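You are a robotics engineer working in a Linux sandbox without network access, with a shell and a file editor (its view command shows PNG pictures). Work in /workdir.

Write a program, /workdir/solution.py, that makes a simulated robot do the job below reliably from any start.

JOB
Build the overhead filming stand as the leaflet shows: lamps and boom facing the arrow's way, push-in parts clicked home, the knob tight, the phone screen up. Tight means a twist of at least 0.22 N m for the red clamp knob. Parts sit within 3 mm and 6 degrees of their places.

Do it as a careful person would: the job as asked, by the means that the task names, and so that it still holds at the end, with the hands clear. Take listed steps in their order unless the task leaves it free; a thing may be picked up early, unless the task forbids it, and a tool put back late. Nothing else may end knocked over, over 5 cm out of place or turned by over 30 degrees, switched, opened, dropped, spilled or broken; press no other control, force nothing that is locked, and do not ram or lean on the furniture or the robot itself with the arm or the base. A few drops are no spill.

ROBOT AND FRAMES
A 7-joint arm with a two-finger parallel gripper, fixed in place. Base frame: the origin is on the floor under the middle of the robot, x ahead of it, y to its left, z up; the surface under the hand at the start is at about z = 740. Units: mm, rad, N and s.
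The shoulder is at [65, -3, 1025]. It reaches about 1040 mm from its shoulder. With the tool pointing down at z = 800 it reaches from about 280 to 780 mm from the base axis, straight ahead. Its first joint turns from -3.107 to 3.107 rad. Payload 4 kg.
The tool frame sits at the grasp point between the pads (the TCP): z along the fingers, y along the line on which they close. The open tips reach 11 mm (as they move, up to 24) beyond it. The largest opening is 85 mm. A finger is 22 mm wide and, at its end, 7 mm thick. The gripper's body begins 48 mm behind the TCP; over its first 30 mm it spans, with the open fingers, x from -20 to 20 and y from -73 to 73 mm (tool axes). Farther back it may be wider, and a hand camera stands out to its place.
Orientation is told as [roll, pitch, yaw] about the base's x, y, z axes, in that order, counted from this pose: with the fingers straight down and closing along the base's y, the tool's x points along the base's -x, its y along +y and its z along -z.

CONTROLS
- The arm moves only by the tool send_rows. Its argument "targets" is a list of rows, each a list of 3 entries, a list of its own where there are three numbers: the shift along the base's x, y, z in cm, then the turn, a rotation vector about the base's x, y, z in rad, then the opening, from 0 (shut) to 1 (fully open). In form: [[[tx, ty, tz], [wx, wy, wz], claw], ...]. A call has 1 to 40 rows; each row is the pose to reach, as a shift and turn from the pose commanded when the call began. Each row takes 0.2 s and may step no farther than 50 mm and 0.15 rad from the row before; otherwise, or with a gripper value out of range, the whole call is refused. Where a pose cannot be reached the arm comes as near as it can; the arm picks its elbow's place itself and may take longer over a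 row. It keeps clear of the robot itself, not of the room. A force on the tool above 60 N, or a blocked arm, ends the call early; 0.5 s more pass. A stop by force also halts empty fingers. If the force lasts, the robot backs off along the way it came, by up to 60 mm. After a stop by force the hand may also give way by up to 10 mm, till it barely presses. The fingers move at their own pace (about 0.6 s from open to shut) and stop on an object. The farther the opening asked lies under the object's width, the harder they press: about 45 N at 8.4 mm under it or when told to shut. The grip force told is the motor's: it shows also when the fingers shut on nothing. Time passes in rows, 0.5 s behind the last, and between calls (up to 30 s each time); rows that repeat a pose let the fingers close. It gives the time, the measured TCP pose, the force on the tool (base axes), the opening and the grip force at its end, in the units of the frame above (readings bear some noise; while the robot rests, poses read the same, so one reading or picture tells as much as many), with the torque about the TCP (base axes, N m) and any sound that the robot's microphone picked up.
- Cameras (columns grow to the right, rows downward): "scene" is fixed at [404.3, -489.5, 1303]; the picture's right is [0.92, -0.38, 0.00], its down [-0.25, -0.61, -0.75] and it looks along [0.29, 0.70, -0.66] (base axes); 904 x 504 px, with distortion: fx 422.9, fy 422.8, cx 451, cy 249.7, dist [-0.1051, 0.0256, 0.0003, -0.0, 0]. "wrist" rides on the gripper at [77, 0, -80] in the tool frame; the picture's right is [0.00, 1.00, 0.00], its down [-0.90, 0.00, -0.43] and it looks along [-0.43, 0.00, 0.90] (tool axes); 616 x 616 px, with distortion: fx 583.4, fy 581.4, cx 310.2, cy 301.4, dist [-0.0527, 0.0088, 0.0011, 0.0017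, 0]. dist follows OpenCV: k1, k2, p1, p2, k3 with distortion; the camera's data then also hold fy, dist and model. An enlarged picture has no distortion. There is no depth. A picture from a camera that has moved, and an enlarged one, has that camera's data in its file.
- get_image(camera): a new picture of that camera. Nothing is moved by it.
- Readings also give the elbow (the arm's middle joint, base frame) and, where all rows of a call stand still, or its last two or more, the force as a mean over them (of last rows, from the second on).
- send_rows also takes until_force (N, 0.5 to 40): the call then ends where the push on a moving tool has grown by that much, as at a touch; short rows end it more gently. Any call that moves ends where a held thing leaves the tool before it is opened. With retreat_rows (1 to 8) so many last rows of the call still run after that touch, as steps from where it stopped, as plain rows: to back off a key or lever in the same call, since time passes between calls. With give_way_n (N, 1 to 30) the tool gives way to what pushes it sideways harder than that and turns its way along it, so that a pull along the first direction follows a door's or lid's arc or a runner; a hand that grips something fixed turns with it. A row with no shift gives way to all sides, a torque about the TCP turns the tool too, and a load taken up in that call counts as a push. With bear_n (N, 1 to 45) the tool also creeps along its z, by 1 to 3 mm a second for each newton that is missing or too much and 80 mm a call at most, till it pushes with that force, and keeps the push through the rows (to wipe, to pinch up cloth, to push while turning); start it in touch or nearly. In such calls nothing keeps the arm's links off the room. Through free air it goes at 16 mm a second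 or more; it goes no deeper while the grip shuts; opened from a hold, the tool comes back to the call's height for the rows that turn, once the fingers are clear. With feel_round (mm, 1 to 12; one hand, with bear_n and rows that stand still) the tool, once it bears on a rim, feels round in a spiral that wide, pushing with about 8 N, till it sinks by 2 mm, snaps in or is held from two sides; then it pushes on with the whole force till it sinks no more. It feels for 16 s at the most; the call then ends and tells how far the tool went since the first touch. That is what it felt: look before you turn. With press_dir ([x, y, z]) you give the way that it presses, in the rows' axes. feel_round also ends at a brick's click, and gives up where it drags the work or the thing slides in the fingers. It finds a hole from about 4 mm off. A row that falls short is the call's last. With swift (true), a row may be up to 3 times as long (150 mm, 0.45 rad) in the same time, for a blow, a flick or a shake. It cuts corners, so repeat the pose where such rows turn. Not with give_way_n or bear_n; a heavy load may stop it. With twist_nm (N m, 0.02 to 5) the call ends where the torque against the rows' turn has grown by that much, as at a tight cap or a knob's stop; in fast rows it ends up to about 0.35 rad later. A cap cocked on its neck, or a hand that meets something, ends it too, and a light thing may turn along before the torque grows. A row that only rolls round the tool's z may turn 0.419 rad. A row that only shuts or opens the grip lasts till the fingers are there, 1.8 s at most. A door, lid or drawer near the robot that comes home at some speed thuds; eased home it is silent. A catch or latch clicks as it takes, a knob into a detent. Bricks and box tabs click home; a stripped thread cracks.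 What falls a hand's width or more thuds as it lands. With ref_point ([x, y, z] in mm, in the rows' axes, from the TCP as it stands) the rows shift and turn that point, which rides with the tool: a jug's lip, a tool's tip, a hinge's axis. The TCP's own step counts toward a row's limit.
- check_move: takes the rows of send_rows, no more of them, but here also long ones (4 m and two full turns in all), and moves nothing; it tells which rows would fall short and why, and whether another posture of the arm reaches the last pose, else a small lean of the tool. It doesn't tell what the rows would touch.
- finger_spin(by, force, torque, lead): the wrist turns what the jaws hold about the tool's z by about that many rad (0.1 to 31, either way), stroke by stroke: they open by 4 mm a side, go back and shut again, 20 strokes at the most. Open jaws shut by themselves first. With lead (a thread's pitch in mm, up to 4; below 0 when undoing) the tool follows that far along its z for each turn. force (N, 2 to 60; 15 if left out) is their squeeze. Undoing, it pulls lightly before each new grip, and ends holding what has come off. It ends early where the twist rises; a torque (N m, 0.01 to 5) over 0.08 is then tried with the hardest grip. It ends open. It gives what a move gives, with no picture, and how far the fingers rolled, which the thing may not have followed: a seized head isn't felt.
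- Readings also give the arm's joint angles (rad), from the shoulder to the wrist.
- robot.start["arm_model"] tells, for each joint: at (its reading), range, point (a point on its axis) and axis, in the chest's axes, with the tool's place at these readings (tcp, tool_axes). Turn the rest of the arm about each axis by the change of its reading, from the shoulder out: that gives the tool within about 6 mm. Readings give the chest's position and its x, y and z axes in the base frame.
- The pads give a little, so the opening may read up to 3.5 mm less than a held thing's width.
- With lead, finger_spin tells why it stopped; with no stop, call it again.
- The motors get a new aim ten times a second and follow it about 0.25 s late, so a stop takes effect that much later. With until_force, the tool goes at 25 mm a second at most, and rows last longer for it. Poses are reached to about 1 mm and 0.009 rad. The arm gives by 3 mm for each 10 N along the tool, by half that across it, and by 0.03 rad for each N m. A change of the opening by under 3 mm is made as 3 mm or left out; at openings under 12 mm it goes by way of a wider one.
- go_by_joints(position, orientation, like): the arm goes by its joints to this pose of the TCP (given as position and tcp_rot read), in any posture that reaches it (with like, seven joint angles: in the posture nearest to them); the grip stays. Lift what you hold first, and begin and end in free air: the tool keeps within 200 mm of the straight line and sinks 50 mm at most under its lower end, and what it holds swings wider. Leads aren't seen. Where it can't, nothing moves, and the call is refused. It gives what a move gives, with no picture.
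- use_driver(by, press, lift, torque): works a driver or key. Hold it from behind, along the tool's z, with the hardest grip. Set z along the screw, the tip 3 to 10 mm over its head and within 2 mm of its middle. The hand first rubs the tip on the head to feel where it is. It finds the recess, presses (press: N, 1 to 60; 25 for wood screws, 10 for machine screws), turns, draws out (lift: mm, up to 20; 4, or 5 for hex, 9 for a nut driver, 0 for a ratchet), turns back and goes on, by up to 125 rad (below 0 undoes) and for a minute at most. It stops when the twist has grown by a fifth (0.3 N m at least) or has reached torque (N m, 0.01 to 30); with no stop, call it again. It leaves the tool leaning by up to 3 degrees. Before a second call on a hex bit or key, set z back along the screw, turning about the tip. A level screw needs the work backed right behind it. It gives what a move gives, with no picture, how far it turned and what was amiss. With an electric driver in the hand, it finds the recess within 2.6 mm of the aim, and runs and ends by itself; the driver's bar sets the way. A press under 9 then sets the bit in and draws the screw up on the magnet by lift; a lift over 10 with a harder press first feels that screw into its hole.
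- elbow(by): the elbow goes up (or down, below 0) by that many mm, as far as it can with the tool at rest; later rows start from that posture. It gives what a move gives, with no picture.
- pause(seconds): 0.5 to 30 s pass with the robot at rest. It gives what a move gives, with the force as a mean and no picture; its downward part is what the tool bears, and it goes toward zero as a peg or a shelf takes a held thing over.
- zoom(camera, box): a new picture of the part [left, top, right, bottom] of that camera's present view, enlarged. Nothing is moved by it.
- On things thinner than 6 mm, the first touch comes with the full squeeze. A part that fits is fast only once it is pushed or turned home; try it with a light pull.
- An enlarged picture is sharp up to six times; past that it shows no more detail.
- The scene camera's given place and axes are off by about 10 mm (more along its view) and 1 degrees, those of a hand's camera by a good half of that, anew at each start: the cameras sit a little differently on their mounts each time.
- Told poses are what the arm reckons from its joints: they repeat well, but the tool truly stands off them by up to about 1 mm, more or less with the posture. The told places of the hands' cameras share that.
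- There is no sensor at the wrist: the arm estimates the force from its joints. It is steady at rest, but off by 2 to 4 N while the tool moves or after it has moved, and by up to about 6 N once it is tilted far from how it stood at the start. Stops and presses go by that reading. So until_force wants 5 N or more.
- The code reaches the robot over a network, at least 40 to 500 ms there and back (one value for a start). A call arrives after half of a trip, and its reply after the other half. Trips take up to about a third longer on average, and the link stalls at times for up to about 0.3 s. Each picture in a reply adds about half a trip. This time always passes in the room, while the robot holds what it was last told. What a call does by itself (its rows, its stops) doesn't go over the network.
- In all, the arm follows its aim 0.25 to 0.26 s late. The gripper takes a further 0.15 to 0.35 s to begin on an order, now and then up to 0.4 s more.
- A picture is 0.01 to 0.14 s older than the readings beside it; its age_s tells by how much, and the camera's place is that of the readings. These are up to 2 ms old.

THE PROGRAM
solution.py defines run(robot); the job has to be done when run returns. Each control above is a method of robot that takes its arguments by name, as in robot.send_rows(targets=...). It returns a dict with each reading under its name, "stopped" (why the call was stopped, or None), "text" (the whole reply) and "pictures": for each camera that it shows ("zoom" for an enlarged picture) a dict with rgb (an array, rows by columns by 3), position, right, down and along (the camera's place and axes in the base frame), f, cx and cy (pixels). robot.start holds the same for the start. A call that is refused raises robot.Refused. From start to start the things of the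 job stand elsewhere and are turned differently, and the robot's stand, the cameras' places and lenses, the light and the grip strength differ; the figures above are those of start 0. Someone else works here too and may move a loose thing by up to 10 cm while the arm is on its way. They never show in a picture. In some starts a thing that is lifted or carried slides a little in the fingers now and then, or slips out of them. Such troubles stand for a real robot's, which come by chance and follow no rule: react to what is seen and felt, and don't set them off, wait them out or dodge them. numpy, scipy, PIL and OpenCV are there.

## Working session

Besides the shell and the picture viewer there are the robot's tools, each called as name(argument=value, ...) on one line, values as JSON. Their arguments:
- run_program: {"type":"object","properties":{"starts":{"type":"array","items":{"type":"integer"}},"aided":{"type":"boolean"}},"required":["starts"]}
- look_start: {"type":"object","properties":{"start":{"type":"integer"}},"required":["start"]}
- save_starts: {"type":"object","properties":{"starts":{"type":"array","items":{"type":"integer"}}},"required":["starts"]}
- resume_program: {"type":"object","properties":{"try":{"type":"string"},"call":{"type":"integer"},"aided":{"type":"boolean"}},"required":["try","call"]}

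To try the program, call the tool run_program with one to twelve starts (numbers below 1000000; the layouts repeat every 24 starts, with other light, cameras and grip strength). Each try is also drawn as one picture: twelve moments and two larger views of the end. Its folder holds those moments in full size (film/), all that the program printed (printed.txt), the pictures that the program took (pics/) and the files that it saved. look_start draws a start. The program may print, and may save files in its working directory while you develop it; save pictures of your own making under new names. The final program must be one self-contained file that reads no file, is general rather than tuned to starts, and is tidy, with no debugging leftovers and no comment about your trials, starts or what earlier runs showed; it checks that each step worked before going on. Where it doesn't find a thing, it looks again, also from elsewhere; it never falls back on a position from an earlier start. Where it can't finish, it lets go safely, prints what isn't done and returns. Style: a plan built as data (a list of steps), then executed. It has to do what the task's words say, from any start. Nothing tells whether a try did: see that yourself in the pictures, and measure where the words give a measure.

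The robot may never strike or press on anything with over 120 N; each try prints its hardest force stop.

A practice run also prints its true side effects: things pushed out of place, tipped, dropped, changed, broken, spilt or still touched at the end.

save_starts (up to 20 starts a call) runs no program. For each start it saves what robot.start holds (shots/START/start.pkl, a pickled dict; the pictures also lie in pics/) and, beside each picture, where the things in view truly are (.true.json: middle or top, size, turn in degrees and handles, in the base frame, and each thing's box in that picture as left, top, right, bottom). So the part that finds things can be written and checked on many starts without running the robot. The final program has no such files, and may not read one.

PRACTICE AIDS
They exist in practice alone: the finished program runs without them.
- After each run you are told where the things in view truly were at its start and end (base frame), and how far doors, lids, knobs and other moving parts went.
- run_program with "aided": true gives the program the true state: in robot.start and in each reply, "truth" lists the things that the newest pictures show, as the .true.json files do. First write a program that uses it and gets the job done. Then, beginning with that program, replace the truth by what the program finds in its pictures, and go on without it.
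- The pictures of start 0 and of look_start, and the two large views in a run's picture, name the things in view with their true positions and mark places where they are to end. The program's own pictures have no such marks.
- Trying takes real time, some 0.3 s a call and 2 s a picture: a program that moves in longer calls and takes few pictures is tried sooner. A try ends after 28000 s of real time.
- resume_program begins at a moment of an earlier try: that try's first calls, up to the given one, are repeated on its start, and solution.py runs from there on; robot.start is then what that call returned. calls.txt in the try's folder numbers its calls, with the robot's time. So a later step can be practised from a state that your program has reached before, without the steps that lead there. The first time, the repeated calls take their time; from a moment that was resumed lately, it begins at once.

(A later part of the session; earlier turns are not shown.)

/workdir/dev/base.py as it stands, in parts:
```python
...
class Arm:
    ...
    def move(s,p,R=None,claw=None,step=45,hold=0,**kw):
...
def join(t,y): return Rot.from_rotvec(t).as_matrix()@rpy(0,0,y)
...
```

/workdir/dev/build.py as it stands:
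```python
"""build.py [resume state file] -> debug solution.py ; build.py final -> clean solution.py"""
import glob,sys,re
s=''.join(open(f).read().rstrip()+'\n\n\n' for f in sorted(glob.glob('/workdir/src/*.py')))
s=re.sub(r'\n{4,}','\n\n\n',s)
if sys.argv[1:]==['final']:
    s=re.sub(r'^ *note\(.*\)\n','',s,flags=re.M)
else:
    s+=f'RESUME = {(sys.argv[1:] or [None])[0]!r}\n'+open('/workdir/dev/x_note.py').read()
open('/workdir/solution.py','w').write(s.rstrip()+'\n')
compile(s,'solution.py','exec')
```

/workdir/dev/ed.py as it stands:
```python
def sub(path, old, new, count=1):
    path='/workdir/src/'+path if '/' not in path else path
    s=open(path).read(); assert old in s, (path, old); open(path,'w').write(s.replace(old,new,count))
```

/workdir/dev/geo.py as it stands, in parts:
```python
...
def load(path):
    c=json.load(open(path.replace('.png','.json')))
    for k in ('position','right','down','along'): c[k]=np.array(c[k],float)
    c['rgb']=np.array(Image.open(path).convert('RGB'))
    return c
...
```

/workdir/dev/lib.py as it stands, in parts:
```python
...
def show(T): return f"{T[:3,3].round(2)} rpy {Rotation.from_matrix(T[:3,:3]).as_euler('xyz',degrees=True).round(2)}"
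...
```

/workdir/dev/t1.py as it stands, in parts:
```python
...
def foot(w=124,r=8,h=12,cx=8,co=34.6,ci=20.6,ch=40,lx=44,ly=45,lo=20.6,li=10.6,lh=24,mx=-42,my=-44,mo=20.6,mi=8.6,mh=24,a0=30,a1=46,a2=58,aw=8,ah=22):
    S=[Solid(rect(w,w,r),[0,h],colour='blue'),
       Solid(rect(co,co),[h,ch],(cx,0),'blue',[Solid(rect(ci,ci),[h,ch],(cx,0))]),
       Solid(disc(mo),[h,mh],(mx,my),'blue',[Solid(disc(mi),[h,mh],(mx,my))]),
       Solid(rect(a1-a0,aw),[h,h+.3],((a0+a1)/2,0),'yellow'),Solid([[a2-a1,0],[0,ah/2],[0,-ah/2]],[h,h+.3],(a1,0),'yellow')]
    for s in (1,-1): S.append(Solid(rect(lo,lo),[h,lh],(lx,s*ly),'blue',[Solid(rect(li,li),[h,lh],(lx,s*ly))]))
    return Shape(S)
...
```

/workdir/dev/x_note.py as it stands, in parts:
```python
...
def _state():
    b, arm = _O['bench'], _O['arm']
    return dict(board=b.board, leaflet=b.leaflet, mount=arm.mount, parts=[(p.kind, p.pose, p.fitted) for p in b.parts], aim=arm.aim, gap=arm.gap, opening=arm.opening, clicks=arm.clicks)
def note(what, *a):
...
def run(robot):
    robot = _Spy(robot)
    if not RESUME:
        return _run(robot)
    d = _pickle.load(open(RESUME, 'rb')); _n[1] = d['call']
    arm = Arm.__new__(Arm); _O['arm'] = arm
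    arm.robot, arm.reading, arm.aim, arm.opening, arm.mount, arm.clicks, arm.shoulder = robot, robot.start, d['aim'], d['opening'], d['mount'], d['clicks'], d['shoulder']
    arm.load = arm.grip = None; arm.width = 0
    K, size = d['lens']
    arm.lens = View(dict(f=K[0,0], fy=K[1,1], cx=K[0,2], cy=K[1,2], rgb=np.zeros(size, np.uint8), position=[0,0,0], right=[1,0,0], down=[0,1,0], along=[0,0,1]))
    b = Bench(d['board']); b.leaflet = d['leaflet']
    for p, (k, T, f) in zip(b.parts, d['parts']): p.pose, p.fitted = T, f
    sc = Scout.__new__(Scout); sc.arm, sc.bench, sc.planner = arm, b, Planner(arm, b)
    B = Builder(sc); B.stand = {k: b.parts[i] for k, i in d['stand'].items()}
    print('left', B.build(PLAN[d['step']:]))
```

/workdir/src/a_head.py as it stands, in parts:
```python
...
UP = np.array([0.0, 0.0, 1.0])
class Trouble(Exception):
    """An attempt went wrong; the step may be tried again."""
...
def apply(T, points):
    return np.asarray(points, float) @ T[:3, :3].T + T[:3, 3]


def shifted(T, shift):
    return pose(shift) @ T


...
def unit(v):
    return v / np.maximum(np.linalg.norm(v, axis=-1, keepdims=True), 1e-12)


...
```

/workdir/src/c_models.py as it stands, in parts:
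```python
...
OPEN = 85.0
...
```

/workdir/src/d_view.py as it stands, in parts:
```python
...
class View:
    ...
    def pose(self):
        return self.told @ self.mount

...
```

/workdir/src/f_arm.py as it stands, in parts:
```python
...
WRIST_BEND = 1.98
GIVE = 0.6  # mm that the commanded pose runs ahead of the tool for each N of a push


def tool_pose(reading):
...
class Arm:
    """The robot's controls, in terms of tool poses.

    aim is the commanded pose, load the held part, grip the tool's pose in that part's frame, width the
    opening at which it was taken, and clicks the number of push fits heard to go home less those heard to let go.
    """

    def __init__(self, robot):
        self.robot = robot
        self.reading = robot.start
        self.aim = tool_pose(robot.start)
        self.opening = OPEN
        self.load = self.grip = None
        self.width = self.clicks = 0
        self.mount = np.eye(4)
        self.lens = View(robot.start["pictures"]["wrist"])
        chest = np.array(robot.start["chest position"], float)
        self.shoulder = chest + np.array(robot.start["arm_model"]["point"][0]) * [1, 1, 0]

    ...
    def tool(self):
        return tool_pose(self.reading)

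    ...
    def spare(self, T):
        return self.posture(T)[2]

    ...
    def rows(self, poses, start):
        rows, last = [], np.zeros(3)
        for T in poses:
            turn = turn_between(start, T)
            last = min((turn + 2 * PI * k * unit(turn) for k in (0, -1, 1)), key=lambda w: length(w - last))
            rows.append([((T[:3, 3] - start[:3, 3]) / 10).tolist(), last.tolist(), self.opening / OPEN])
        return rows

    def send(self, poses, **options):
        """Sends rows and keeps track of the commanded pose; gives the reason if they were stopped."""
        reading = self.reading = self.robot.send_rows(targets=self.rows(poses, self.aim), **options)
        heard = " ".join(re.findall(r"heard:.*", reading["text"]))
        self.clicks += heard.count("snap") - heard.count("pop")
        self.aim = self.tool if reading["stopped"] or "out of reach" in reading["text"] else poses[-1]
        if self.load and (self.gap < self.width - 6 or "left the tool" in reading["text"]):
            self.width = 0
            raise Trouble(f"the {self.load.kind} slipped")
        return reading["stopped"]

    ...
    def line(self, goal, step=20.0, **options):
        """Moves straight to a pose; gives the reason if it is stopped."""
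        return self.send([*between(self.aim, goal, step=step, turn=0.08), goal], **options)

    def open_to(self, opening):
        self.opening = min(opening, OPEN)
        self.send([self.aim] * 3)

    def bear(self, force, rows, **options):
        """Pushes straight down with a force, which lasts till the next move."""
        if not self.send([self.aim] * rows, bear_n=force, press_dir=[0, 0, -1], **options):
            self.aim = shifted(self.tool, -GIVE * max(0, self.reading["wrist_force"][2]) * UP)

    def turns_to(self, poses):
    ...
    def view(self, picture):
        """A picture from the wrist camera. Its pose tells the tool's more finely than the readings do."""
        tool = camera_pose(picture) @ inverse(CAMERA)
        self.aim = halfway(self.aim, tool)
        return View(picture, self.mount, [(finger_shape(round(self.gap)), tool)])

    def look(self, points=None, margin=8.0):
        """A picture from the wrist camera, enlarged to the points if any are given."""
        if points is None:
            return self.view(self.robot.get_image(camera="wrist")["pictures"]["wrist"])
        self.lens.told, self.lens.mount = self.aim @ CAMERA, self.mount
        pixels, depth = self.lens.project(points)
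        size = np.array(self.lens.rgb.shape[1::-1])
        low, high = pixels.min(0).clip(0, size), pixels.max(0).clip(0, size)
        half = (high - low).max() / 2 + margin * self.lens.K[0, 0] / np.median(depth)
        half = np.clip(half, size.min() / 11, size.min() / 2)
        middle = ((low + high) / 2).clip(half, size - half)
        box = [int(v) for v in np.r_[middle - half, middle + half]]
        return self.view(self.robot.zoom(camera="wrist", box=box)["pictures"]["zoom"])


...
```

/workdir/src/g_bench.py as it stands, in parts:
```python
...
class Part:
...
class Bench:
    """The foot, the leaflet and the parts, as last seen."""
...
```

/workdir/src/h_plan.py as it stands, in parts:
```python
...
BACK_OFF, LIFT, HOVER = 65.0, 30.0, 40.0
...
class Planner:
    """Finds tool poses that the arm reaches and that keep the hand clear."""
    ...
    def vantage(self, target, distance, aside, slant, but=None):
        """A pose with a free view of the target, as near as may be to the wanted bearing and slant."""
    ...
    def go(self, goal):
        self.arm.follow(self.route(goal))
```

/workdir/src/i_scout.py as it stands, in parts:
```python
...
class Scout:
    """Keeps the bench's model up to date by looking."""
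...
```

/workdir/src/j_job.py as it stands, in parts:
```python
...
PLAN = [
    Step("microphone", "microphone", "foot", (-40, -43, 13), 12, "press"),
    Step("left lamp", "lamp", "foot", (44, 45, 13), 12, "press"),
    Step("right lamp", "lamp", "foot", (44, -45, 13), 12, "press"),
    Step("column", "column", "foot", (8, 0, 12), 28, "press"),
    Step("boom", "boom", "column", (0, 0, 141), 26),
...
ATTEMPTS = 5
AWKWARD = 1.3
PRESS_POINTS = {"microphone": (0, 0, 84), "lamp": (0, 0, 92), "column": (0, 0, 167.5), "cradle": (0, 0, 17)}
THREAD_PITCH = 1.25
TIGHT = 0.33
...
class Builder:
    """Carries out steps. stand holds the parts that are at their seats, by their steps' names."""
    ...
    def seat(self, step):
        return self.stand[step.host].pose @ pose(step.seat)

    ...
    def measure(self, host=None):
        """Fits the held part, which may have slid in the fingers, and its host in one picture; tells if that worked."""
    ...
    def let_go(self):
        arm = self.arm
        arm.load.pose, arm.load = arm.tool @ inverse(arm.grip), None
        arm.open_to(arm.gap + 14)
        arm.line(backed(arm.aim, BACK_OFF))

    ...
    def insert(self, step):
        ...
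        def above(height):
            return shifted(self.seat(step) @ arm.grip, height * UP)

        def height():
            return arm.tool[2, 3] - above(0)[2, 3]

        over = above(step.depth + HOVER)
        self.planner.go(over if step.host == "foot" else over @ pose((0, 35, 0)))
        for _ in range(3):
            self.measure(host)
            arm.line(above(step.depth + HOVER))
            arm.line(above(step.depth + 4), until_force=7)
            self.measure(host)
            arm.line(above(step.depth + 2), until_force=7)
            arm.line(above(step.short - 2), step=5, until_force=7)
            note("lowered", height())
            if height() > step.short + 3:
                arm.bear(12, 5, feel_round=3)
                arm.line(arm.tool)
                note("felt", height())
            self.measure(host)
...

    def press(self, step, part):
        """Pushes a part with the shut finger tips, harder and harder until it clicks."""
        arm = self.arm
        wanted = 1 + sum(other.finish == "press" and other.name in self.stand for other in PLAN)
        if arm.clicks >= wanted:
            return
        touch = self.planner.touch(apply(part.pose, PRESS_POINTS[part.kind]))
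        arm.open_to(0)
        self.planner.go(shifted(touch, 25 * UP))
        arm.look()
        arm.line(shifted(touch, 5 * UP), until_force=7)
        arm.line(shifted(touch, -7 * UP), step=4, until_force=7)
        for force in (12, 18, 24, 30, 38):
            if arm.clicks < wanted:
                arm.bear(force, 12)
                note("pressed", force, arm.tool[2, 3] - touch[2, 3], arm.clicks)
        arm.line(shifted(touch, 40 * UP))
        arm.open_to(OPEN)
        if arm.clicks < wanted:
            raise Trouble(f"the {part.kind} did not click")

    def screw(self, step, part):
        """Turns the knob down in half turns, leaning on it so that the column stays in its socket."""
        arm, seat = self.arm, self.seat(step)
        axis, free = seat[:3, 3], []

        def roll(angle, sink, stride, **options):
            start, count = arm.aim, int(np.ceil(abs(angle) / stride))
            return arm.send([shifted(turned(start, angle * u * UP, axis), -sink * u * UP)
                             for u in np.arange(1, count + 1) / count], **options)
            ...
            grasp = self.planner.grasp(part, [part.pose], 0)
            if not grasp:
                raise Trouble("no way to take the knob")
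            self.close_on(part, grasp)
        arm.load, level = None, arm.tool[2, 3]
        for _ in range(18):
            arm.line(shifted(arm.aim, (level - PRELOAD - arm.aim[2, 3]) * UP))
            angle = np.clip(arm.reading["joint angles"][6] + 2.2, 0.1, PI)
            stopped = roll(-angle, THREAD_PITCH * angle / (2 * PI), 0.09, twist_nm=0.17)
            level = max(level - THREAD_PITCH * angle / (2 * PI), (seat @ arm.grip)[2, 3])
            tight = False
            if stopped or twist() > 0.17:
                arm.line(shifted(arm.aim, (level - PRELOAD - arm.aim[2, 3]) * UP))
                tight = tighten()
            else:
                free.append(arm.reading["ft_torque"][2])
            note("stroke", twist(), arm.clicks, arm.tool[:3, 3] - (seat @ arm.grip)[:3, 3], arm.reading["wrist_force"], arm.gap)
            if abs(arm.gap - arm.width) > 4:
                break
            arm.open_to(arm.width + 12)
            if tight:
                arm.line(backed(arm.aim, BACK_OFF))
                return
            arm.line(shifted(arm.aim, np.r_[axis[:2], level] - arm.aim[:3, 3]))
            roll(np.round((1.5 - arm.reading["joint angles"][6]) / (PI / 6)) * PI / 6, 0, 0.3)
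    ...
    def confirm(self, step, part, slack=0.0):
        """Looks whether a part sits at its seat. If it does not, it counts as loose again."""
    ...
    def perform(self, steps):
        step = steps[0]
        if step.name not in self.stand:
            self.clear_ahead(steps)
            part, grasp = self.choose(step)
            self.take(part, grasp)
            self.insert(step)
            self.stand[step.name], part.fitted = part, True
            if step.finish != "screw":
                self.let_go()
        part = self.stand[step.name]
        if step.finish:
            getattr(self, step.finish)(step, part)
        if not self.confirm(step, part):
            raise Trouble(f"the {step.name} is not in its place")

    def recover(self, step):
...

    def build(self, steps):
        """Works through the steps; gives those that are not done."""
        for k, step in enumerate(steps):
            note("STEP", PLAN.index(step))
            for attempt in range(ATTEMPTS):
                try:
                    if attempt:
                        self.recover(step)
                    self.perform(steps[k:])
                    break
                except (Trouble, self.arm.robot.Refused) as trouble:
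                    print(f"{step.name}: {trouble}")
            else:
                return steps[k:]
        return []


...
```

```bash
cd /workdir; cut -c1-220 runs/016_start4/printed.txt | sed -n '/STEP 8/,/cradle: the cradle did not click/p' | head -40; grep -n "pressed\|bear_n" runs/015_start4/printed.txt | cut -c1-200 | head -40
```

```text
STEP 8 cradle after call 428 t 883.0 wall 1441 cpu 18 {'send_rows': 1028, 'get_image': 39, 'zoom': 15}
  [35] locate cradle m 0.57 d [-0.64  0.84 -0.65] [ 0. -0. -0.] at [ 442.09 -168.27  741.59] rpy [-0.   0.  16.9]
  grasp cost 0.16 w 40 open 60 grip [-0.   -0.   34.07] rpy [ 0. -0. 90.]
  [36] before grasp cradle m 0.71 d [ 0.46 -1.46  0.7 ] [-0.  -0.2  0. ] at [ 442.55 -169.73  742.29] rpy [   0.1    0.2 -163.1]
  [37] in hand cradle m 0.78 d [ 0.31  0.08 -0.68] [ 0.1 -0.4 -0. ] at [ 575.63 -153.97  961.6 ] rpy [  1.4   0.1 -90.7]
  [38] host boom m 0.33 d [-0.32  0.3   0.1 ] [-0.  0. -0.] at [576.27 -14.89 902.76] rpy [  0.7  -0.  -90.7]
  [39] in hand cradle m 0.80 d [-0.01 -0.04  0.03] [-0.1  0.  -0. ] at [ 574.57 -118.63  926.93] rpy [  0.6  -0.1 -90.8]
  [40] host boom m 0.29 d [-0.08 -0.27  0.17] [0.  0.  0.2] at [576.18 -15.16 902.93] rpy [  0.7  -0.  -90.5]
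  lowered 2.07
  [41] in hand cradle m 0.80 d [-0.02  0.01 -0.  ] [ 0.  0. -0.] at [ 575.06 -119.11  912.92] rpy [  0.5  -0.1 -90.8]
  [42] host boom m 0.24 d [ 0.15 -0.09 -0.08] [0.  0.  0.1] at [576.42 -14.98 902.68] rpy [  0.7  -0.  -90.6]
  misfit 0.28 2.11 0.0
      > 453 t 930.6 {'until_force': 7} F [-2.3, 0.2, 4.6] Mz 0.16 gap 0.0 p [574.9, -118.2, 951.6] stopped in row 5: force; 
      > 454 t 933.6 {'bear_n': 12} F [-3.9, 0.2, 12.1] Mz 0.13 gap 0.0 p [575.0, -118.4, 951.3] 
  pressed 12 -3.47 4
      > 455 t 936.6 {'bear_n': 18} F [-6.0, 0.7, 18.6] Mz 0.11 gap 0.0 p [575.2, -118.5, 951.2] 
  pressed 18 -3.57 4
      > 456 t 939.5 {'bear_n': 24} F [-7.1, 1.1, 23.4] Mz 0.09 gap 0.0 p [575.7, -118.4, 950.9] 
  pressed 24 -3.87 4
      > 457 t 942.5 {'bear_n': 30} F [-3.3, -6.4, 29.8] Mz 0.32 gap 0.0 p [577.5, -123.2, 947.3] heard: snap, pop
  pressed 30 -7.47 4
      > 458 t 945.5 {'bear_n': 38} F [-5.1, -7.0, 39.3] Mz 0.34 gap 0.0 p [577.9, -123.6, 946.8] 
  pressed 38 -7.97 4
cradle: the cradle did not click
27:      > 77 t 153.6 {'bear_n': 12} F [-2.9, -0.1, 12.0] Mz 0.08 gap 0.0 p [533.6, 34.2, 870.7] 
28:  pressed 12 -0.89 0
29:      > 78 t 156.6 {'bear_n': 18} F [-3.2, 1.1, 16.4] Mz 0.14 gap 0.0 p [533.5, 33.8, 869.4] heard: snap
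30:  pressed 18 -2.19 1
49:      > 116 t 230.7 {'bear_n': 12} F [-2.3, 0.0, 12.5] Mz 0.17 gap 0.0 p [622.8, -50.4, 878.4] 
50:  pressed 12 -1.97 1
51:      > 117 t 233.7 {'bear_n': 18} F [-3.3, 0.4, 18.3] Mz 0.12 gap 0.0 p [622.6, -50.4, 877.3] heard: snap
52:  pressed 18 -3.07 2
69:      > 152 t 300.3 {'bear_n': 12} F [-3.1, -0.7, 12.0] Mz 0.11 gap 0.0 p [530.7, -50.4, 878.3] 
70:  pressed 12 -1.3 2
71:      > 153 t 303.3 {'bear_n': 18} F [-5.1, -0.2, 18.7] Mz 0.02 gap 0.0 p [530.9, -50.6, 877.5] heard: snap
72:  pressed 18 -2.1 3
89:      > 186 t 362.6 {'bear_n': 12} F [-0.4, 0.6, 11.0] Mz 0.11 gap 0.0 p [576.7, -15.2, 952.9] 
90:  pressed 12 -2.97 3
91:      > 187 t 365.6 {'bear_n': 18} F [0.0, 0.3, 18.3] Mz 0.11 gap 0.0 p [578.1, -15.2, 952.8] 
92:  pressed 18 -3.07 3
93:      > 188 t 368.6 {'bear_n': 24} F [-2.7, 0.8, 25.3] Mz 0.1 gap 0.0 p [576.8, -14.8, 951.8] heard: snap
94:  pressed 24 -4.07 4
```

View /workdir/runs/016_start4/film.png

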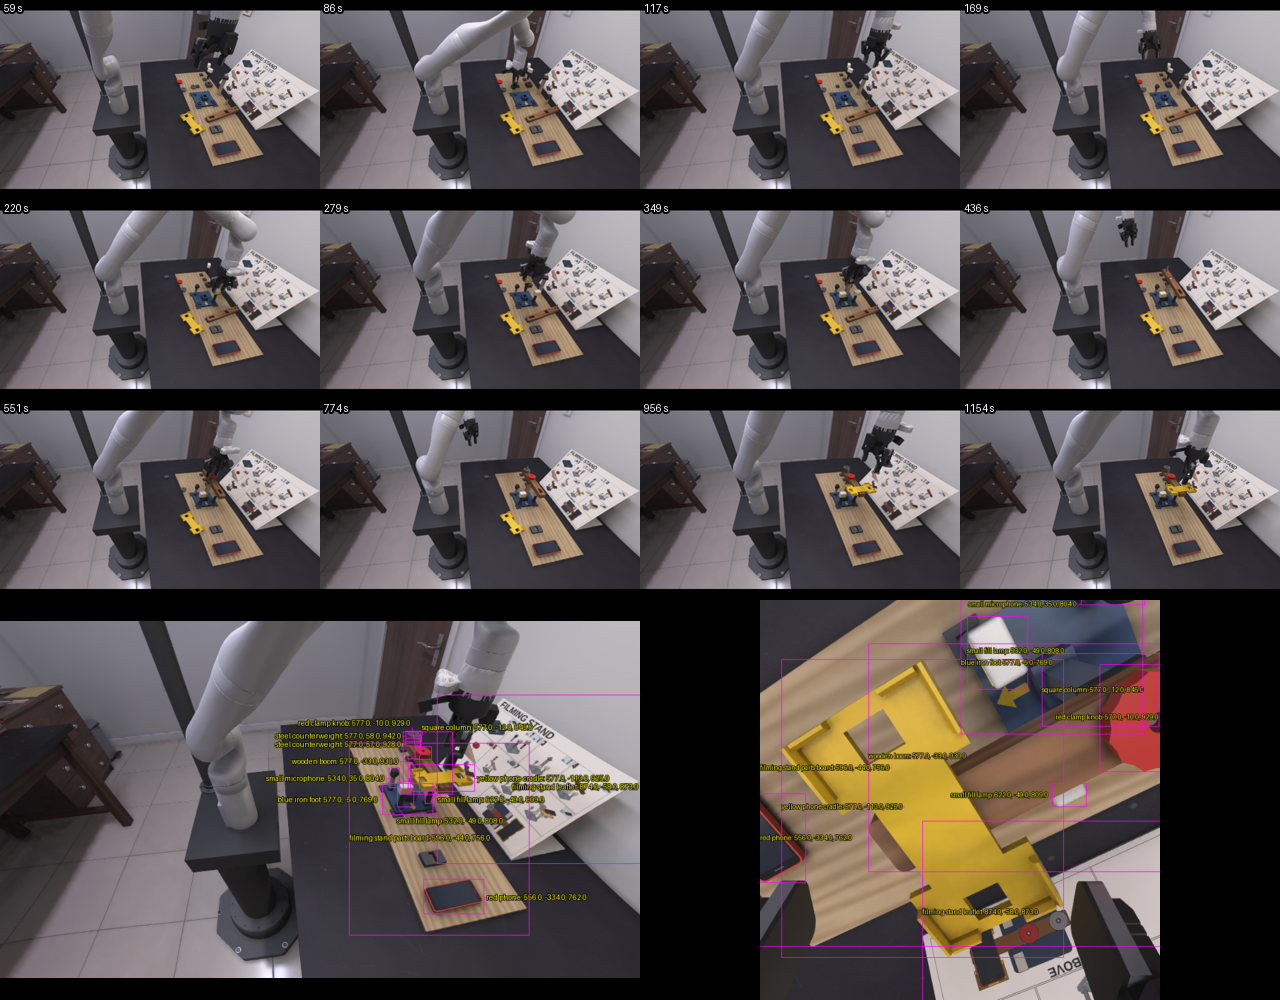

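```bash
cd /workdir; cat > /tmp/e1.py <<'EOF'
exec(open('dev/ed.py').read())
sub('f_arm.py','''    opening at which it was taken, and clicks the number of push fits heard to go home less those heard to let go.''',
'''    opening at which it was taken; snaps and pops count the push fits that were heard to go home and to let go.''')
sub('f_arm.py','self.width = self.clicks = 0','self.width = self.snaps = self.pops = 0')
sub('f_arm.py','''    def send(self, poses, **options):
        """Sends rows and keeps track of the commanded pose; gives the reason if they were stopped."""
        reading = self.reading = self.robot.send_rows(targets=self.rows(poses, self.aim), **options)
        heard = " ".join(re.findall(r"heard:.*", reading["text"]))
        self.clicks += heard.count("snap") - heard.count("pop")
''','''    def listen(self, reply):
        heard = " ".join(re.findall(r"heard:.*", reply["text"]))
        self.snaps += heard.count("snap")
        self.pops += heard.count("pop")
        return reply

    def send(self, poses, **options):
        """Sends rows and keeps track of the commanded pose; gives the reason if they were stopped."""
        reading = self.reading = self.listen(self.robot.send_rows(targets=self.rows(poses, self.aim), **options))
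''')
sub('f_arm.py','''    def bear(self, force, rows, **options):
        """Pushes straight down with a force, which lasts till the next move."""
        if not self.send([self.aim] * rows, bear_n=force, press_dir=[0, 0, -1], **options):
            self.aim = shifted(self.tool, -GIVE * max(0, self.reading["wrist_force"][2]) * UP)
''','''    def bear(self, force, rows, way=-UP, **options):
        """Pushes with a force, which lasts till the next move."""
        way = unit(way - SPLAY * unit(self.aim[:3, 3] * [1, 1, 0]))
        if not self.send([self.aim] * rows, bear_n=force, press_dir=way.tolist(), **options):
            self.aim = shifted(self.tool, GIVE * max(0, self.reading["wrist_force"][2]) * way)
''')
sub('f_arm.py','''GIVE = 0.6  # mm that the commanded pose runs ahead of the tool for each N of a push
''','''GIVE = 0.6  # mm that the commanded pose runs ahead of the tool for each N of a push
SPLAY = 0.17  # the share of a downward push by which the arm also pushes away from its base
''')
sub('f_arm.py','self.view(self.robot.get_image(camera="wrist")["pictures"]["wrist"])','self.view(self.listen(self.robot.get_image(camera="wrist"))["pictures"]["wrist"])')
sub('f_arm.py','self.view(self.robot.zoom(camera="wrist", box=box)["pictures"]["zoom"])','self.view(self.listen(self.robot.zoom(camera="wrist", box=box))["pictures"]["zoom"])')

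s=open('src/j_job.py').read()
a=s.index('    def press(self, step, part):'); b=s.index('    def screw(self')
s=s[:a]+'''    def push(self, part, way=-UP):
        """Pushes on a part's top with the shut finger tips, harder and harder until something clicks."""
        arm, snaps = self.arm, self.arm.snaps
        touch = self.planner.touch(apply(part.pose, (0, 0, TOPS[part.kind])))
        arm.open_to(0)
        self.planner.go(shifted(touch, 25 * UP))
        arm.look()
        arm.line(shifted(touch, 5 * UP), until_force=7)
        arm.line(shifted(touch, -7 * UP), step=4, until_force=7)
        for force in PUSHES:
            if arm.snaps == snaps:
                arm.bear(force, 12, way)
                note("pressed", force, arm.tool[2, 3] - touch[2, 3], arm.snaps, arm.pops)
        arm.line(shifted(arm.aim, (touch[2, 3] + 40 - arm.aim[2, 3]) * UP))
        arm.open_to(OPEN)

    def clicked(self):
        """Whether all the push-in parts of the stand are home."""
        return self.arm.snaps - self.arm.pops >= sum(step.finish == "press" for step in PLAN if step.name in self.stand)

    def secure(self):
        """Pushes the column home again if work on the boom has levered it out."""
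        if not self.clicked() and "column" in self.stand:
            self.push(self.stand.get("knob", self.stand["column"]))
        return self.clicked()

    def press(self, step, part):
        """Clicks a part home. On the boom the push slants towards the column, to spare that some of the leverage."""
        if not self.clicked():
            self.push(part, -UP - 0.2 * (step.host == "boom") * self.seat(step)[:3, 0])
        if not self.secure():
            self.stand.pop(step.name).fitted = False
            raise Trouble(f"the {part.kind} did not click")

'''+s[b:]
s=s.replace('''PRESS_POINTS = {"microphone": (0, 0, 84), "lamp": (0, 0, 92), "column": (0, 0, 167.5), "cradle": (0, 0, 17)}
''','''TOPS = {"microphone": 84, "lamp": 92, "column": 167.5, "knob": 14, "cradle": 17}
PUSHES = (13, 17, 21, 25, 29, 33, 38)
''')
s=s.replace('twist_nm=0.17)','twist_nm=0.22)').replace('arm.clicks, arm.tool[:3, 3] - (seat','arm.pops, arm.tool[:3, 3] - (seat')
s=s.replace('''        for _ in range(3):
            self.measure(host)
            arm.line(above(step.depth + HOVER))
''','''        for _ in range(3):
            if not self.measure(host):
                raise Trouble(f"the {step.kind} is not seen in the hand")
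            arm.line(above(step.depth + HOVER))
''')
s=s.replace('''        if not self.confirm(step, part):
            raise Trouble(f"the {step.name} is not in its place")
''','''        if not self.secure():
            raise Trouble("the column is not home")
        if not self.confirm(step, part):
            raise Trouble(f"the {step.name} is not in its place")
''')
a=s.index('    def build(self, steps):')
s=s[:a]+'''    def attempt(self, action, *arguments):
        try:
            action(*arguments)
            return True
        except (Trouble, self.arm.robot.Refused) as trouble:
            print(f"trouble: {trouble}")
            return False

    def build(self, steps):
        """Works through the steps; gives those that are not done."""
        for k, step in enumerate(steps):
            note("STEP", PLAN.index(step))
            for _ in range(ATTEMPTS):
                if self.attempt(self.perform, steps[k:]):
                    break
                if not any(self.attempt(self.recover, step) for _ in range(3)):
                    return steps[k:]
            else:
                return steps[k:]
        return []

    def withdraw(self):
        """Sets down what the hand may still hold, right where it is, and takes the hand away."""
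        arm = self.arm
        if arm.load:
            arm.width = 0
            arm.line(shifted(arm.aim, -300 * UP), until_force=7)
            self.let_go()
        arm.open_to(OPEN)
        self.planner.go(self.planner.vantage(apply(self.bench.foot.pose, (0, 0, 100)), 450, -0.3, 0.5))


def run(robot):
    left = PLAN
    try:
        builder = Builder(Scout(Arm(robot)))
        left = builder.build(PLAN)
        builder.withdraw()
    except (Trouble, robot.Refused) as trouble:
        print(f"trouble: {trouble}")
    print("not done: " + ", ".join(step.name for step in left) if left else "the stand is built")
'''
open('src/j_job.py','w').write(s)
n=open('dev/x_note.py').read()
n=n.replace('clicks=arm.clicks','snaps=arm.snaps, pops=arm.pops').replace("arm.mount, arm.clicks, arm.shoulder = robot, robot.start, d['aim'], d['opening'], d['mount'], d['clicks'], d['shoulder']","arm.mount, arm.snaps, arm.pops, arm.shoulder = robot, robot.start, d['aim'], d['opening'], d['mount'], d.get('snaps', d.get('clicks')), d.get('pops', 0), d['shoulder']")
n=n.replace("    print('left', B.build(PLAN[d['step']:]))","    print('left', [s.name for s in B.build(PLAN[d['step']:])]); B.withdraw()")
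open('dev/x_note.py','w').write(n)
EOF
python3 /tmp/e1.py; grep -n clicks src/*.py; 
cat > dev/t23.py <<'EOF'
exec(open('/workdir/dev/lib.py').read())
def note(*a): pass
C=pickle.load(open('dev/calib.pkl','rb'))
class R:
    def __init__(s,n): s.start=pickle.load(open(f'shots/{n}/start.pkl','rb'))
for s in range(12):
    F,m,L=C[s]; b=Bench(F); b.leaflet=L; arm=Arm(R(s)); pl=Planner(arm,b)
    poses={'foot':F}; out=[]
    for st in PLAN:
        poses[st.name]=poses[st.host]@pose(st.seat); b.parts.append(Part(st.kind,poses[st.name],True))
        if st.kind in TOPS:
            T=pl.touch(apply(poses[st.name],(0,0,TOPS[st.kind]))); out.append('%s %.0f/%.0f/%.0f'%(st.kind[:3],arm.spare(shifted(T,-15*UP)),arm.spare(T),arm.spare(shifted(T,40*UP))))
    print(s,show(F),out)
EOF
OMP_NUM_THREADS=1 timeout 500 python3 dev/t23.py
```

```text
src/j_job.py:231:        """Pushes on a part's top with the shut finger tips, harder and harder until something clicks."""
0 [575.    92.69 750.42] rpy [  0.02   0.06 -90.  ] ['mic 164/158/142', 'lam 139/134/119', 'lam 166/160/143', 'col 123/117/100', 'kno 120/114/97', 'cra 125/119/102']
1 [625.44  42.4  749.41] rpy [  0.01   0.03 -90.03] ['mic 153/147/132', 'lam 98/94/82', 'lam 153/147/131', 'col 110/104/87', 'kno 107/101/84', 'cra 110/104/87']
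2 [574.32  42.37 749.29] rpy [ -0.1   -0.01 -90.11] ['mic 167/162/145', 'lam 140/135/120', 'lam 167/161/144', 'col 125/119/102', 'kno 122/116/99', 'cra 125/118/102']
3 [625.49  43.12 750.49] rpy [ -0.13  -0.07 -90.02] ['mic 152/147/132', 'lam 97/93/82', 'lam 152/146/131', 'col 109/103/87', 'kno 106/100/84', 'cra 109/103/86']
4 [575.47  -6.96 749.79] rpy [  0.04  -0.04 -89.96] ['mic 169/163/146', 'lam 139/134/119', 'lam 166/160/143', 'col 125/119/102', 'kno 122/116/99', 'cra 122/116/99']
5 [623.85  41.19 748.77] rpy [ -0.07   0.1  -90.14] ['mic 154/148/133', 'lam 99/96/84', 'lam 153/148/132', 'col 111/105/88', 'kno 108/102/85', 'cra 110/104/88']
6 [  93.88 -525.9   750.04] rpy [  -0.04    0.07 -179.99] ['mic 164/159/143', 'lam 136/131/116', 'lam 163/157/141', 'col 122/116/99', 'kno 119/112/96', 'cra 121/115/98']
7 [575.62  43.82 749.76] rpy [ -0.05  -0.03 -89.92] ['mic 167/161/145', 'lam 140/134/119', 'lam 166/160/144', 'col 124/118/102', 'kno 121/115/98', 'cra 124/118/101']
8 [575.4  -55.22 750.05] rpy [ -0.1    0.07 -89.96] ['mic 169/163/146', 'lam 137/131/116', 'lam 163/157/141', 'col 124/117/101', 'kno 120/114/98', 'cra 118/112/95']
9 [573.76  43.16 750.06] rpy [ -0.19   0.1  -89.99] ['mic 167/161/145', 'lam 140/135/120', 'lam 167/161/144', 'col 125/119/102', 'kno 122/115/99', 'cra 124/118/102']
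10 [575.58 -56.71 749.69] rpy [ -0.08  -0.09 -90.05] ['mic 169/163/147', 'lam 137/131/116', 'lam 163/158/141', 'col 124/118/101', 'kno 121/114/98', 'cra 118/112/95']
11 [575.36  42.08 750.09] rpy [ -0.1    0.02 -89.99] ['mic 167/161/145', 'lam 140/134/119', 'lam 166/160/144', 'col 124/118/101', 'kno 121/115/98', 'cra 124/118/101']
```

```bash
cd /workdir; python3 dev/build.py && python3 -c "
import ast,sys
ast.parse(open('solution.py').read())"; python3 -m pyflakes solution.py 2>/dev/null | head
```

```text
(no output)
```

run_program(starts=[0,1,2,3,4,5,6,7,8,9,10,11])

```text
start 0: the program ran to its end; ended at 297 s after 141 calls; force stops 0; side effects: none; picture: runs/018_start0/film.png
truly, at the start (base frame, mm): steel counterweight middle [332.0, 153.0, 747.0], turned -160.0 degrees; steel counterweight middle [509.0, 234.0, 756.0], turned -91.0 degrees; wooden boom middle [721.0, -9.0, 776.0], turned 99.0 degrees; red phone middle [555.0, -235.0, 762.0], turned -90.0 degrees; small fill lamp middle [740.0, 416.0, 786.0], turned -15.0 degrees; small microphone middle [689.0, 189.0, 791.0], turned -54.0 degrees; square column middle [641.0, 246.0, 833.0], turned 60.0 degrees; red clamp knob middle [522.0, 325.0, 756.0], turned -1.0 degrees; yellow phone cradle middle [449.0, -73.0, 752.0], turned 54.0 degrees
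truly, at the end (base frame, mm): steel counterweight middle [332.0, 153.0, 747.0], turned -160.0 degrees; steel counterweight middle [509.0, 234.0, 756.0], turned -91.0 degrees; wooden boom middle [721.0, -9.0, 776.0], turned 99.0 degrees; red phone middle [555.0, -235.0, 762.0], turned -90.0 degrees; small fill lamp middle [740.0, 416.0, 786.0], turned -15.0 degrees; small microphone middle [532.0, 133.0, 804.0], turned -68.0 degrees; square column middle [641.0, 246.0, 833.0], turned 60.0 degrees; red clamp knob middle [522.0, 325.0, 756.0], turned -2.0 degrees; yellow phone cradle middle [449.0, -73.0, 752.0], turned 54.0 degrees; blue iron foot middle [575.0, 93.0, 769.0], turned -90.0 degrees
0.] at [531.76 132.92 779.6 ] rpy [ -0.3  -0.  -90. ]
  [14] host foot m 0.81 d [ 0.1  -0.13  0.02] [-0.  0. -0.] at [574.98  92.68 750.63] rpy [  0.   -0.1 -90. ]
  lowered -1.8
  [15] in hand microphone m 0.71 d [ 1.47  5.   -2.34] [ 5.  -1.5 -0. ] at [533.57 137.68 759.5 ] rpy [  1.7   4.8 -90. ]
  [16] host foot m 0.85 d [ 0.05 -0.16 -0.09] [-0. -0.  0.] at [575.04  92.53 750.54] rpy [  0.   -0.1 -90. ]
  misfit 5.38 -3.96 0.09
  [17] in hand microphone m 0.79 d [-1.67 -5.57  2.24] [-5.5  1.7 -0. ] at [531.83 132.22 817.31] rpy [ -0.   -0.7 -90.1]
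  [18] host foot m 0.82 d [-0.14  0.28 -0.  ] [-0.   0.  -0.1] at [574.9   92.81 750.53] rpy [  0.   -0.1 -90.1]
  [19] in hand microphone m 0.80 d [ 0.01 -0.01  0.05] [-0. -0.  0.] at [531.39 133.3  779.2 ] rpy [ -0.3  -0.1 -90. ]
  [20] host foot m 0.82 d [-0.04 -0.02 -0.03] [-0.  0.  0.] at [574.86  92.79 750.51] rpy [  0.   -0.1 -90. ]
  lowered -1.88
  [21] in hand microphone m 0.66 d [ 0.   -0.35 -0.09] [-0.3 -0.   0.1] at [532.15 132.35 761.65] rpy [  0.2  -0.6 -89.9]
  [22] host foot m 0.85 d [ 0.01 -0.06 -0.01] [-0.  0.  0.] at [574.86  92.74 750.5 ] rpy [  0.   -0.1 -90. ]
  misfit 0.5 -1.77 0.01
      > 92 t 213.3 {'until_force': 7} F [-1.3, -0.8, 2.2] Mz -0.02 gap 0.0 p [533.7, 134.3, 871.1] stopped in row 5: force; 
      > 93 t 216.4 {'bear_n': 13} F [-2.4, -1.5, 14.2] Mz -0.06 gap 0.0 p [532.7, 133.7, 869.9] heard: snap
  pressed 13 -0.42 1 0
  [23] inspect microphone m 0.75 d [-0.32  0.04  0.31] [0.9 0.5 1.1] at [531.7  132.68 761.75] rpy [ -0.4   0.3 -88.9]
  result 0.18 -1.66 0.01
STEP 1 left lamp after call 99 t 226.6 wall 669 cpu 85 {'send_rows': 302, 'get_image': 70, 'zoom': 37}
  [24] locate lamp m 0.60 d [ 3.95  0.49 -1.55] [-0.  -2.   0.3] at [743.1  415.28 742.83] rpy [  0.8  -3.1 -14.5]
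trouble: no place to look from
  [25] locate lamp m 0.62 d [ 0.32 -0.59  0.04] [-0.4 -0.6 -0.1] at [743.42 414.68 742.87] rpy [  0.5  -3.7 -14.6]
trouble: no place to look from
  [26] locate lamp m 0.66 d [-0.98 -0.56  0.68] [-0.4  0.3 -0.3] at [742.43 414.12 743.55] rpy [  0.1  -3.5 -14.9]
trouble: no place to look from
  [27] locate lamp m 0.63 d [ 0.93  0.64 -0.7 ] [ 0.3 -0.2  0.2] at [743.37 414.76 742.84] rpy [  0.4  -3.6 -14.6]
trouble: no place to look from
  [28] locate lamp m 0.61 d [-0.04 -0.28 -0.55] [-0.2  0.2 -0.2] at [743.32 414.48 742.29] rpy [  0.2  -3.4 -14.8]
trouble: no place to look from
not done: left lamp, right lamp, column, boom, knob, lower weight, upper weight, cradle, phone

start 1: the program ran to its end; ended at 658 s after 270 calls; force stops 0; side effects: none; picture: runs/018_start1/film.png
truly, at the start (base frame, mm): steel counterweight middle [555.0, 252.0, 756.0], turned 88.0 degrees; steel counterweight middle [404.0, 157.0, 747.0], turned -172.0 degrees; wooden boom middle [758.0, -62.0, 776.0], turned 96.0 degrees; red phone middle [605.0, -285.0, 762.0], turned -90.0 degrees; small fill lamp middle [769.0, 324.0, 795.0], turned -92.0 degrees; small fill lamp middle [767.0, 244.0, 795.0], turned -170.0 degrees; small microphone middle [754.0, 111.0, 791.0], turned -70.0 degrees; square column middle [655.0, -69.0, 833.0], turned 14.0 degrees; red clamp knob middle [635.0, 245.0, 756.0], turned -90.0 degrees; yellow phone cradle middle [557.0, -153.0, 761.0], turned -32.0 degrees; filming stand parts board middle [645.0, 5.0, 756.0], turned -90.0 degrees; blue iron foot middle [625.0, 43.0, 769.0], turned -90.0 degrees
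truly, at the end (base frame, mm): steel counterweight middle [554.0, 252.0, 756.0], turned 88.0 degrees; steel counterweight middle [404.0, 157.0, 747.0], turned -172.0 degrees; wooden boom middle [757.0, -62.0, 776.0], turned 96.0 degrees; red phone middle [604.0, -285.0, 762.0], turned -90.0 degrees; small fill lamp middle [287.0, -278.0, 786.0], turned -90.0 degrees; small fill lamp middle [669.0, -1.0, 808.0], turned -90.0 degrees; small microphone middle [581.0, 83.0, 804.0], turned -87.0 degrees; square column middle [654.0, -69.0, 833.0], turned 14.0 degrees; red clamp knob middle [634.0, 245.0, 756.0], turned -90.0 degrees; yellow phone cradle middle [556.0, -153.0, 761.0], turned -32.0 degrees; blue iron foot middle [624.0, 43.0, 769.0], turned -90.0 degrees
: 6} F [0.6, 0.9, -1.3] Mz -0.06 gap 22.0 p [385.4, -278.1, 833.1] stopped in row 5: force; 
  [58] locate lamp m 0.03 d [-4.52  9.44  1.82] [ 6.1  5.1 -6. ] at [ 386.3  -268.49  743.28] rpy [ -5.    5.7 -96.3]
  [59] search for ['lamp'] in 4 views
  found lamp 1 0.2 [ 560.96 -125.2   790.19]
  found lamp 2 0.3 [ 543.7  -271.15  765.69]
  found lamp 8 0.36 [ 676.38 -330.65  757.44]
  seek crad [ 557 -154  762] t3; boom [758 -63 778] t0; phon [ 605 -286  763] t0; knob [636 245 756] t0; weig [556 252 757] t0; weig [405 156 748] t0; lamp MISSING; colu [655 -70 834] t0
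      > 243 t 610.3 {} F [2.9, 1.4, -0.8] Mz -0.03 gap 35.6 p [201.6, -298.3, 1088.0] out of reach, approached as far as the arm can: row 1 (row 1: joint 1 at its end (1 is at the shoulder); short by 9.0 mm and 0.122 rad)
trouble: row 1 steps farther than a row can; nothing moved
      > 248 t 621.2 {} F [-0.1, -0.8, -0.7] Mz -0.13 gap 85.2 p [213.3, -299.7, 1151.3] out of reach, approached as far as the arm can: row 2 (row 2: joint 1 at its end (1 is at the shoulder); short by 4.0 mm and 0.052 rad)
trouble: row 1 steps farther than a row can; nothing moved
      > 251 t 627.1 {'until_force': 15} F [1.1, 0.9, -2.4] Mz -0.18 gap 85.2 p [212.6, -299.1, 1185.3] out of reach, approached as far as the arm can: row 3 (row 3: joint 1 at its end (1 is at the shoulder); short by 14.0 mm and 0.017 rad)
      > 253 t 629.8 {} F [0.7, 0.6, -1.1] Mz -0.09 gap 85.2 p [218.6, -300.3, 1185.2] out of reach, approached as far as the arm can: row 1 (row 1: joint 1 at its end (1 is at the shoulder); short by 4.0 mm and 0.052 rad)
trouble: row 1 steps farther than a row can; nothing moved
      > 256 t 635.0 {'until_force': 15} F [0.3, -0.2, -1.2] Mz -0.13 gap 85.2 p [217.8, -298.5, 1200.8] out of reach, approached as far as the arm can: row 2 (row 2: joint 1 at its end (1 is at the shoulder); short by 16.0 mm and 0.0 rad)
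      > 258 t 637.9 {} F [0.3, -0.1, 0.0] Mz -0.12 gap 85.2 p [226.9, -299.3, 1198.1] out of reach, approached as far as the arm can: row 2 (row 2: joint 1 at its end (1 is at the shoulder); short by 10.0 mm and 0.122 rad)
trouble: row 1 steps farther than a row can; nothing moved
      > 261 t 642.8 {'until_force': 15} F [0.3, 0.6, -1.3] Mz 0.01 gap 85.2 p [227.1, -298.5, 1210.7] out of reach, approached as far as the arm can: row 1 (row 1: joint 1 at its end (1 is at the shoulder); short by 4.0 mm and 0.017 rad)
not done: right lamp, column, boom, knob, lower weight, upper weight, cradle, phone

start 2: the program ran to its end; ended at 1441 s after 541 calls; force stops 0; side effects: none; picture: runs/018_start2/film.png
truly, at the start (base frame, mm): steel counterweight middle [533.0, 151.0, 756.0], turned -136.0 degrees; steel counterweight middle [537.0, -75.0, 756.0], turned 53.0 degrees; wooden boom middle [691.0, -131.0, 776.0], turned -77.0 degrees; red phone middle [555.0, -285.0, 762.0], turned -90.0 degrees; small fill lamp middle [719.0, 373.0, 786.0], turned 158.0 degrees; small fill lamp middle [710.0, 286.0, 795.0], turned 17.0 degrees; small microphone middle [582.0, 229.0, 791.0], turned 141.0 degrees; square column middle [779.0, 55.0, 815.0], turned -125.0 degrees; red clamp knob middle [472.0, 246.0, 756.0], turned 29.0 degrees; yellow phone cradle middle [511.0, -152.0, 761.0], turned -90.0 degrees; blue iron foot middle [575.0, 43.0, 769.0], turned -90.0 degrees
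truly, at the end (base frame, mm): steel counterweight middle [575.0, 101.0, 929.0], turned -140.0 degrees; steel counterweight middle [576.0, 101.0, 943.0], turned 36.0 degrees; wooden boom middle [575.0, 11.0, 929.0], turned -90.0 degrees; red phone middle [555.0, -285.0, 762.0], turned -90.0 degrees; small fill lamp middle [530.0, -1.0, 808.0], turned -90.0 degrees; small fill lamp middle [620.0, -1.0, 808.0], turned -90.0 degrees; small microphone middle [532.0, 83.0, 804.0], turned 140.0 degrees; square column middle [575.0, 35.0, 845.0], turned 180.0 degrees; red clamp knob middle [575.0, 35.0, 929.0], turned 111.0 degrees; yellow phone cradle middle [491.0, -134.0, 764.0], turned -90.0 degrees; blue iron foot middle [575.0, 43.0, 769.0], turned -90.0 degrees
  99.89 997.13] rpy [ -0.    0.5 -90.2]
  [89] host boom m 0.80 d [-0.7  -0.25  0.06] [ 0.  -0.  -0.1] at [573.77  33.86 902.88] rpy [  0.1   0.1 -90.5]
  [90] in hand weight m 0.93 d [0.   0.03 0.04] [-0.   0.   0.1] at [574.68 100.35 960.87] rpy [  0.1   0.2 -90.4]
  [91] host boom m 0.30 d [0.22 0.1  0.08] [ 0. -0.  0.] at [573.99  33.96 902.96] rpy [  0.1   0.1 -90.4]
  lowered -0.22
  [92] in hand weight m 0.91 d [ 0.02 -0.07  0.01] [-0.3 -0.   0.1] at [575.03 100.77 937.01] rpy [  0.2  -0.1 -90.3]
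  [93] host boom m 0.32 d [-0.08  0.    0.02] [-0.  0. -0.] at [573.91  33.96 902.98] rpy [  0.1   0.1 -90.4]
  misfit 0.9 -0.12 0.0
  [94] inspect weight m 0.85 d [-0.36 -0.39  0.15] [0.  0.1 0. ] at [575.45 100.49 937.05] rpy [  0.2  -0.1 -90.3]
  [95] stand boom m 0.86 d [ 0.55 -0.25 -0.21] [-0.  -0.2  0.1] at [574.46  33.7  902.77] rpy [  0.3   0.1 -90.4]
  result 0.9 0.18 0.0
STEP 8 cradle after call 479 t 1166.5 wall 2625 cpu 186 {'send_rows': 1998, 'get_image': 210, 'zoom': 81}
  [96] locate cradle m 0.68 d [-0.6   0.28 -0.16] [0.9 0.2 0.6] at [ 509.72 -153.39  749.95] rpy [-2.9  0.9 90.8]
  grasp cost 0.04 w 40 skew 0.00 open 60.0 grip [ 0.    0.   31.57] rpy [  0.  -0. -90.]
  [97] before grasp cradle m 0.76 d [0.09 0.63 0.92] [0.8 0.4 0.1] at [ 509.81 -152.76  750.86] rpy [-2.5  0.2 90.9]
      > 491 t 1202.1 {} F [1.4, 0.5, -1.4] Mz -0.02 gap 0.0 p [532.1, -135.8, 993.4] heard: thud | stopped in row 16: the held thing left the tool; the commanded pose is now the measured one
trouble: the cradle slipped
  [98] search for ['cradle'] in 4 views
  found cradle 1 0.45 [ 490.22 -136.31  759.27]
  found cradle 2 0.69 [ 489.69 -135.24  764.42]
  seek crad [ 490 -135  764] t167; phon [ 554 -286  763] t0
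  [99] locate cradle m 0.73 d [0.54 0.54 0.39] [-0.3 -0.2  0.1] at [ 489.22 -132.23  776.25] rpy [174.8  12.5  89.7]
  grasp None
  park cradle None
trouble: no way to take the cradle
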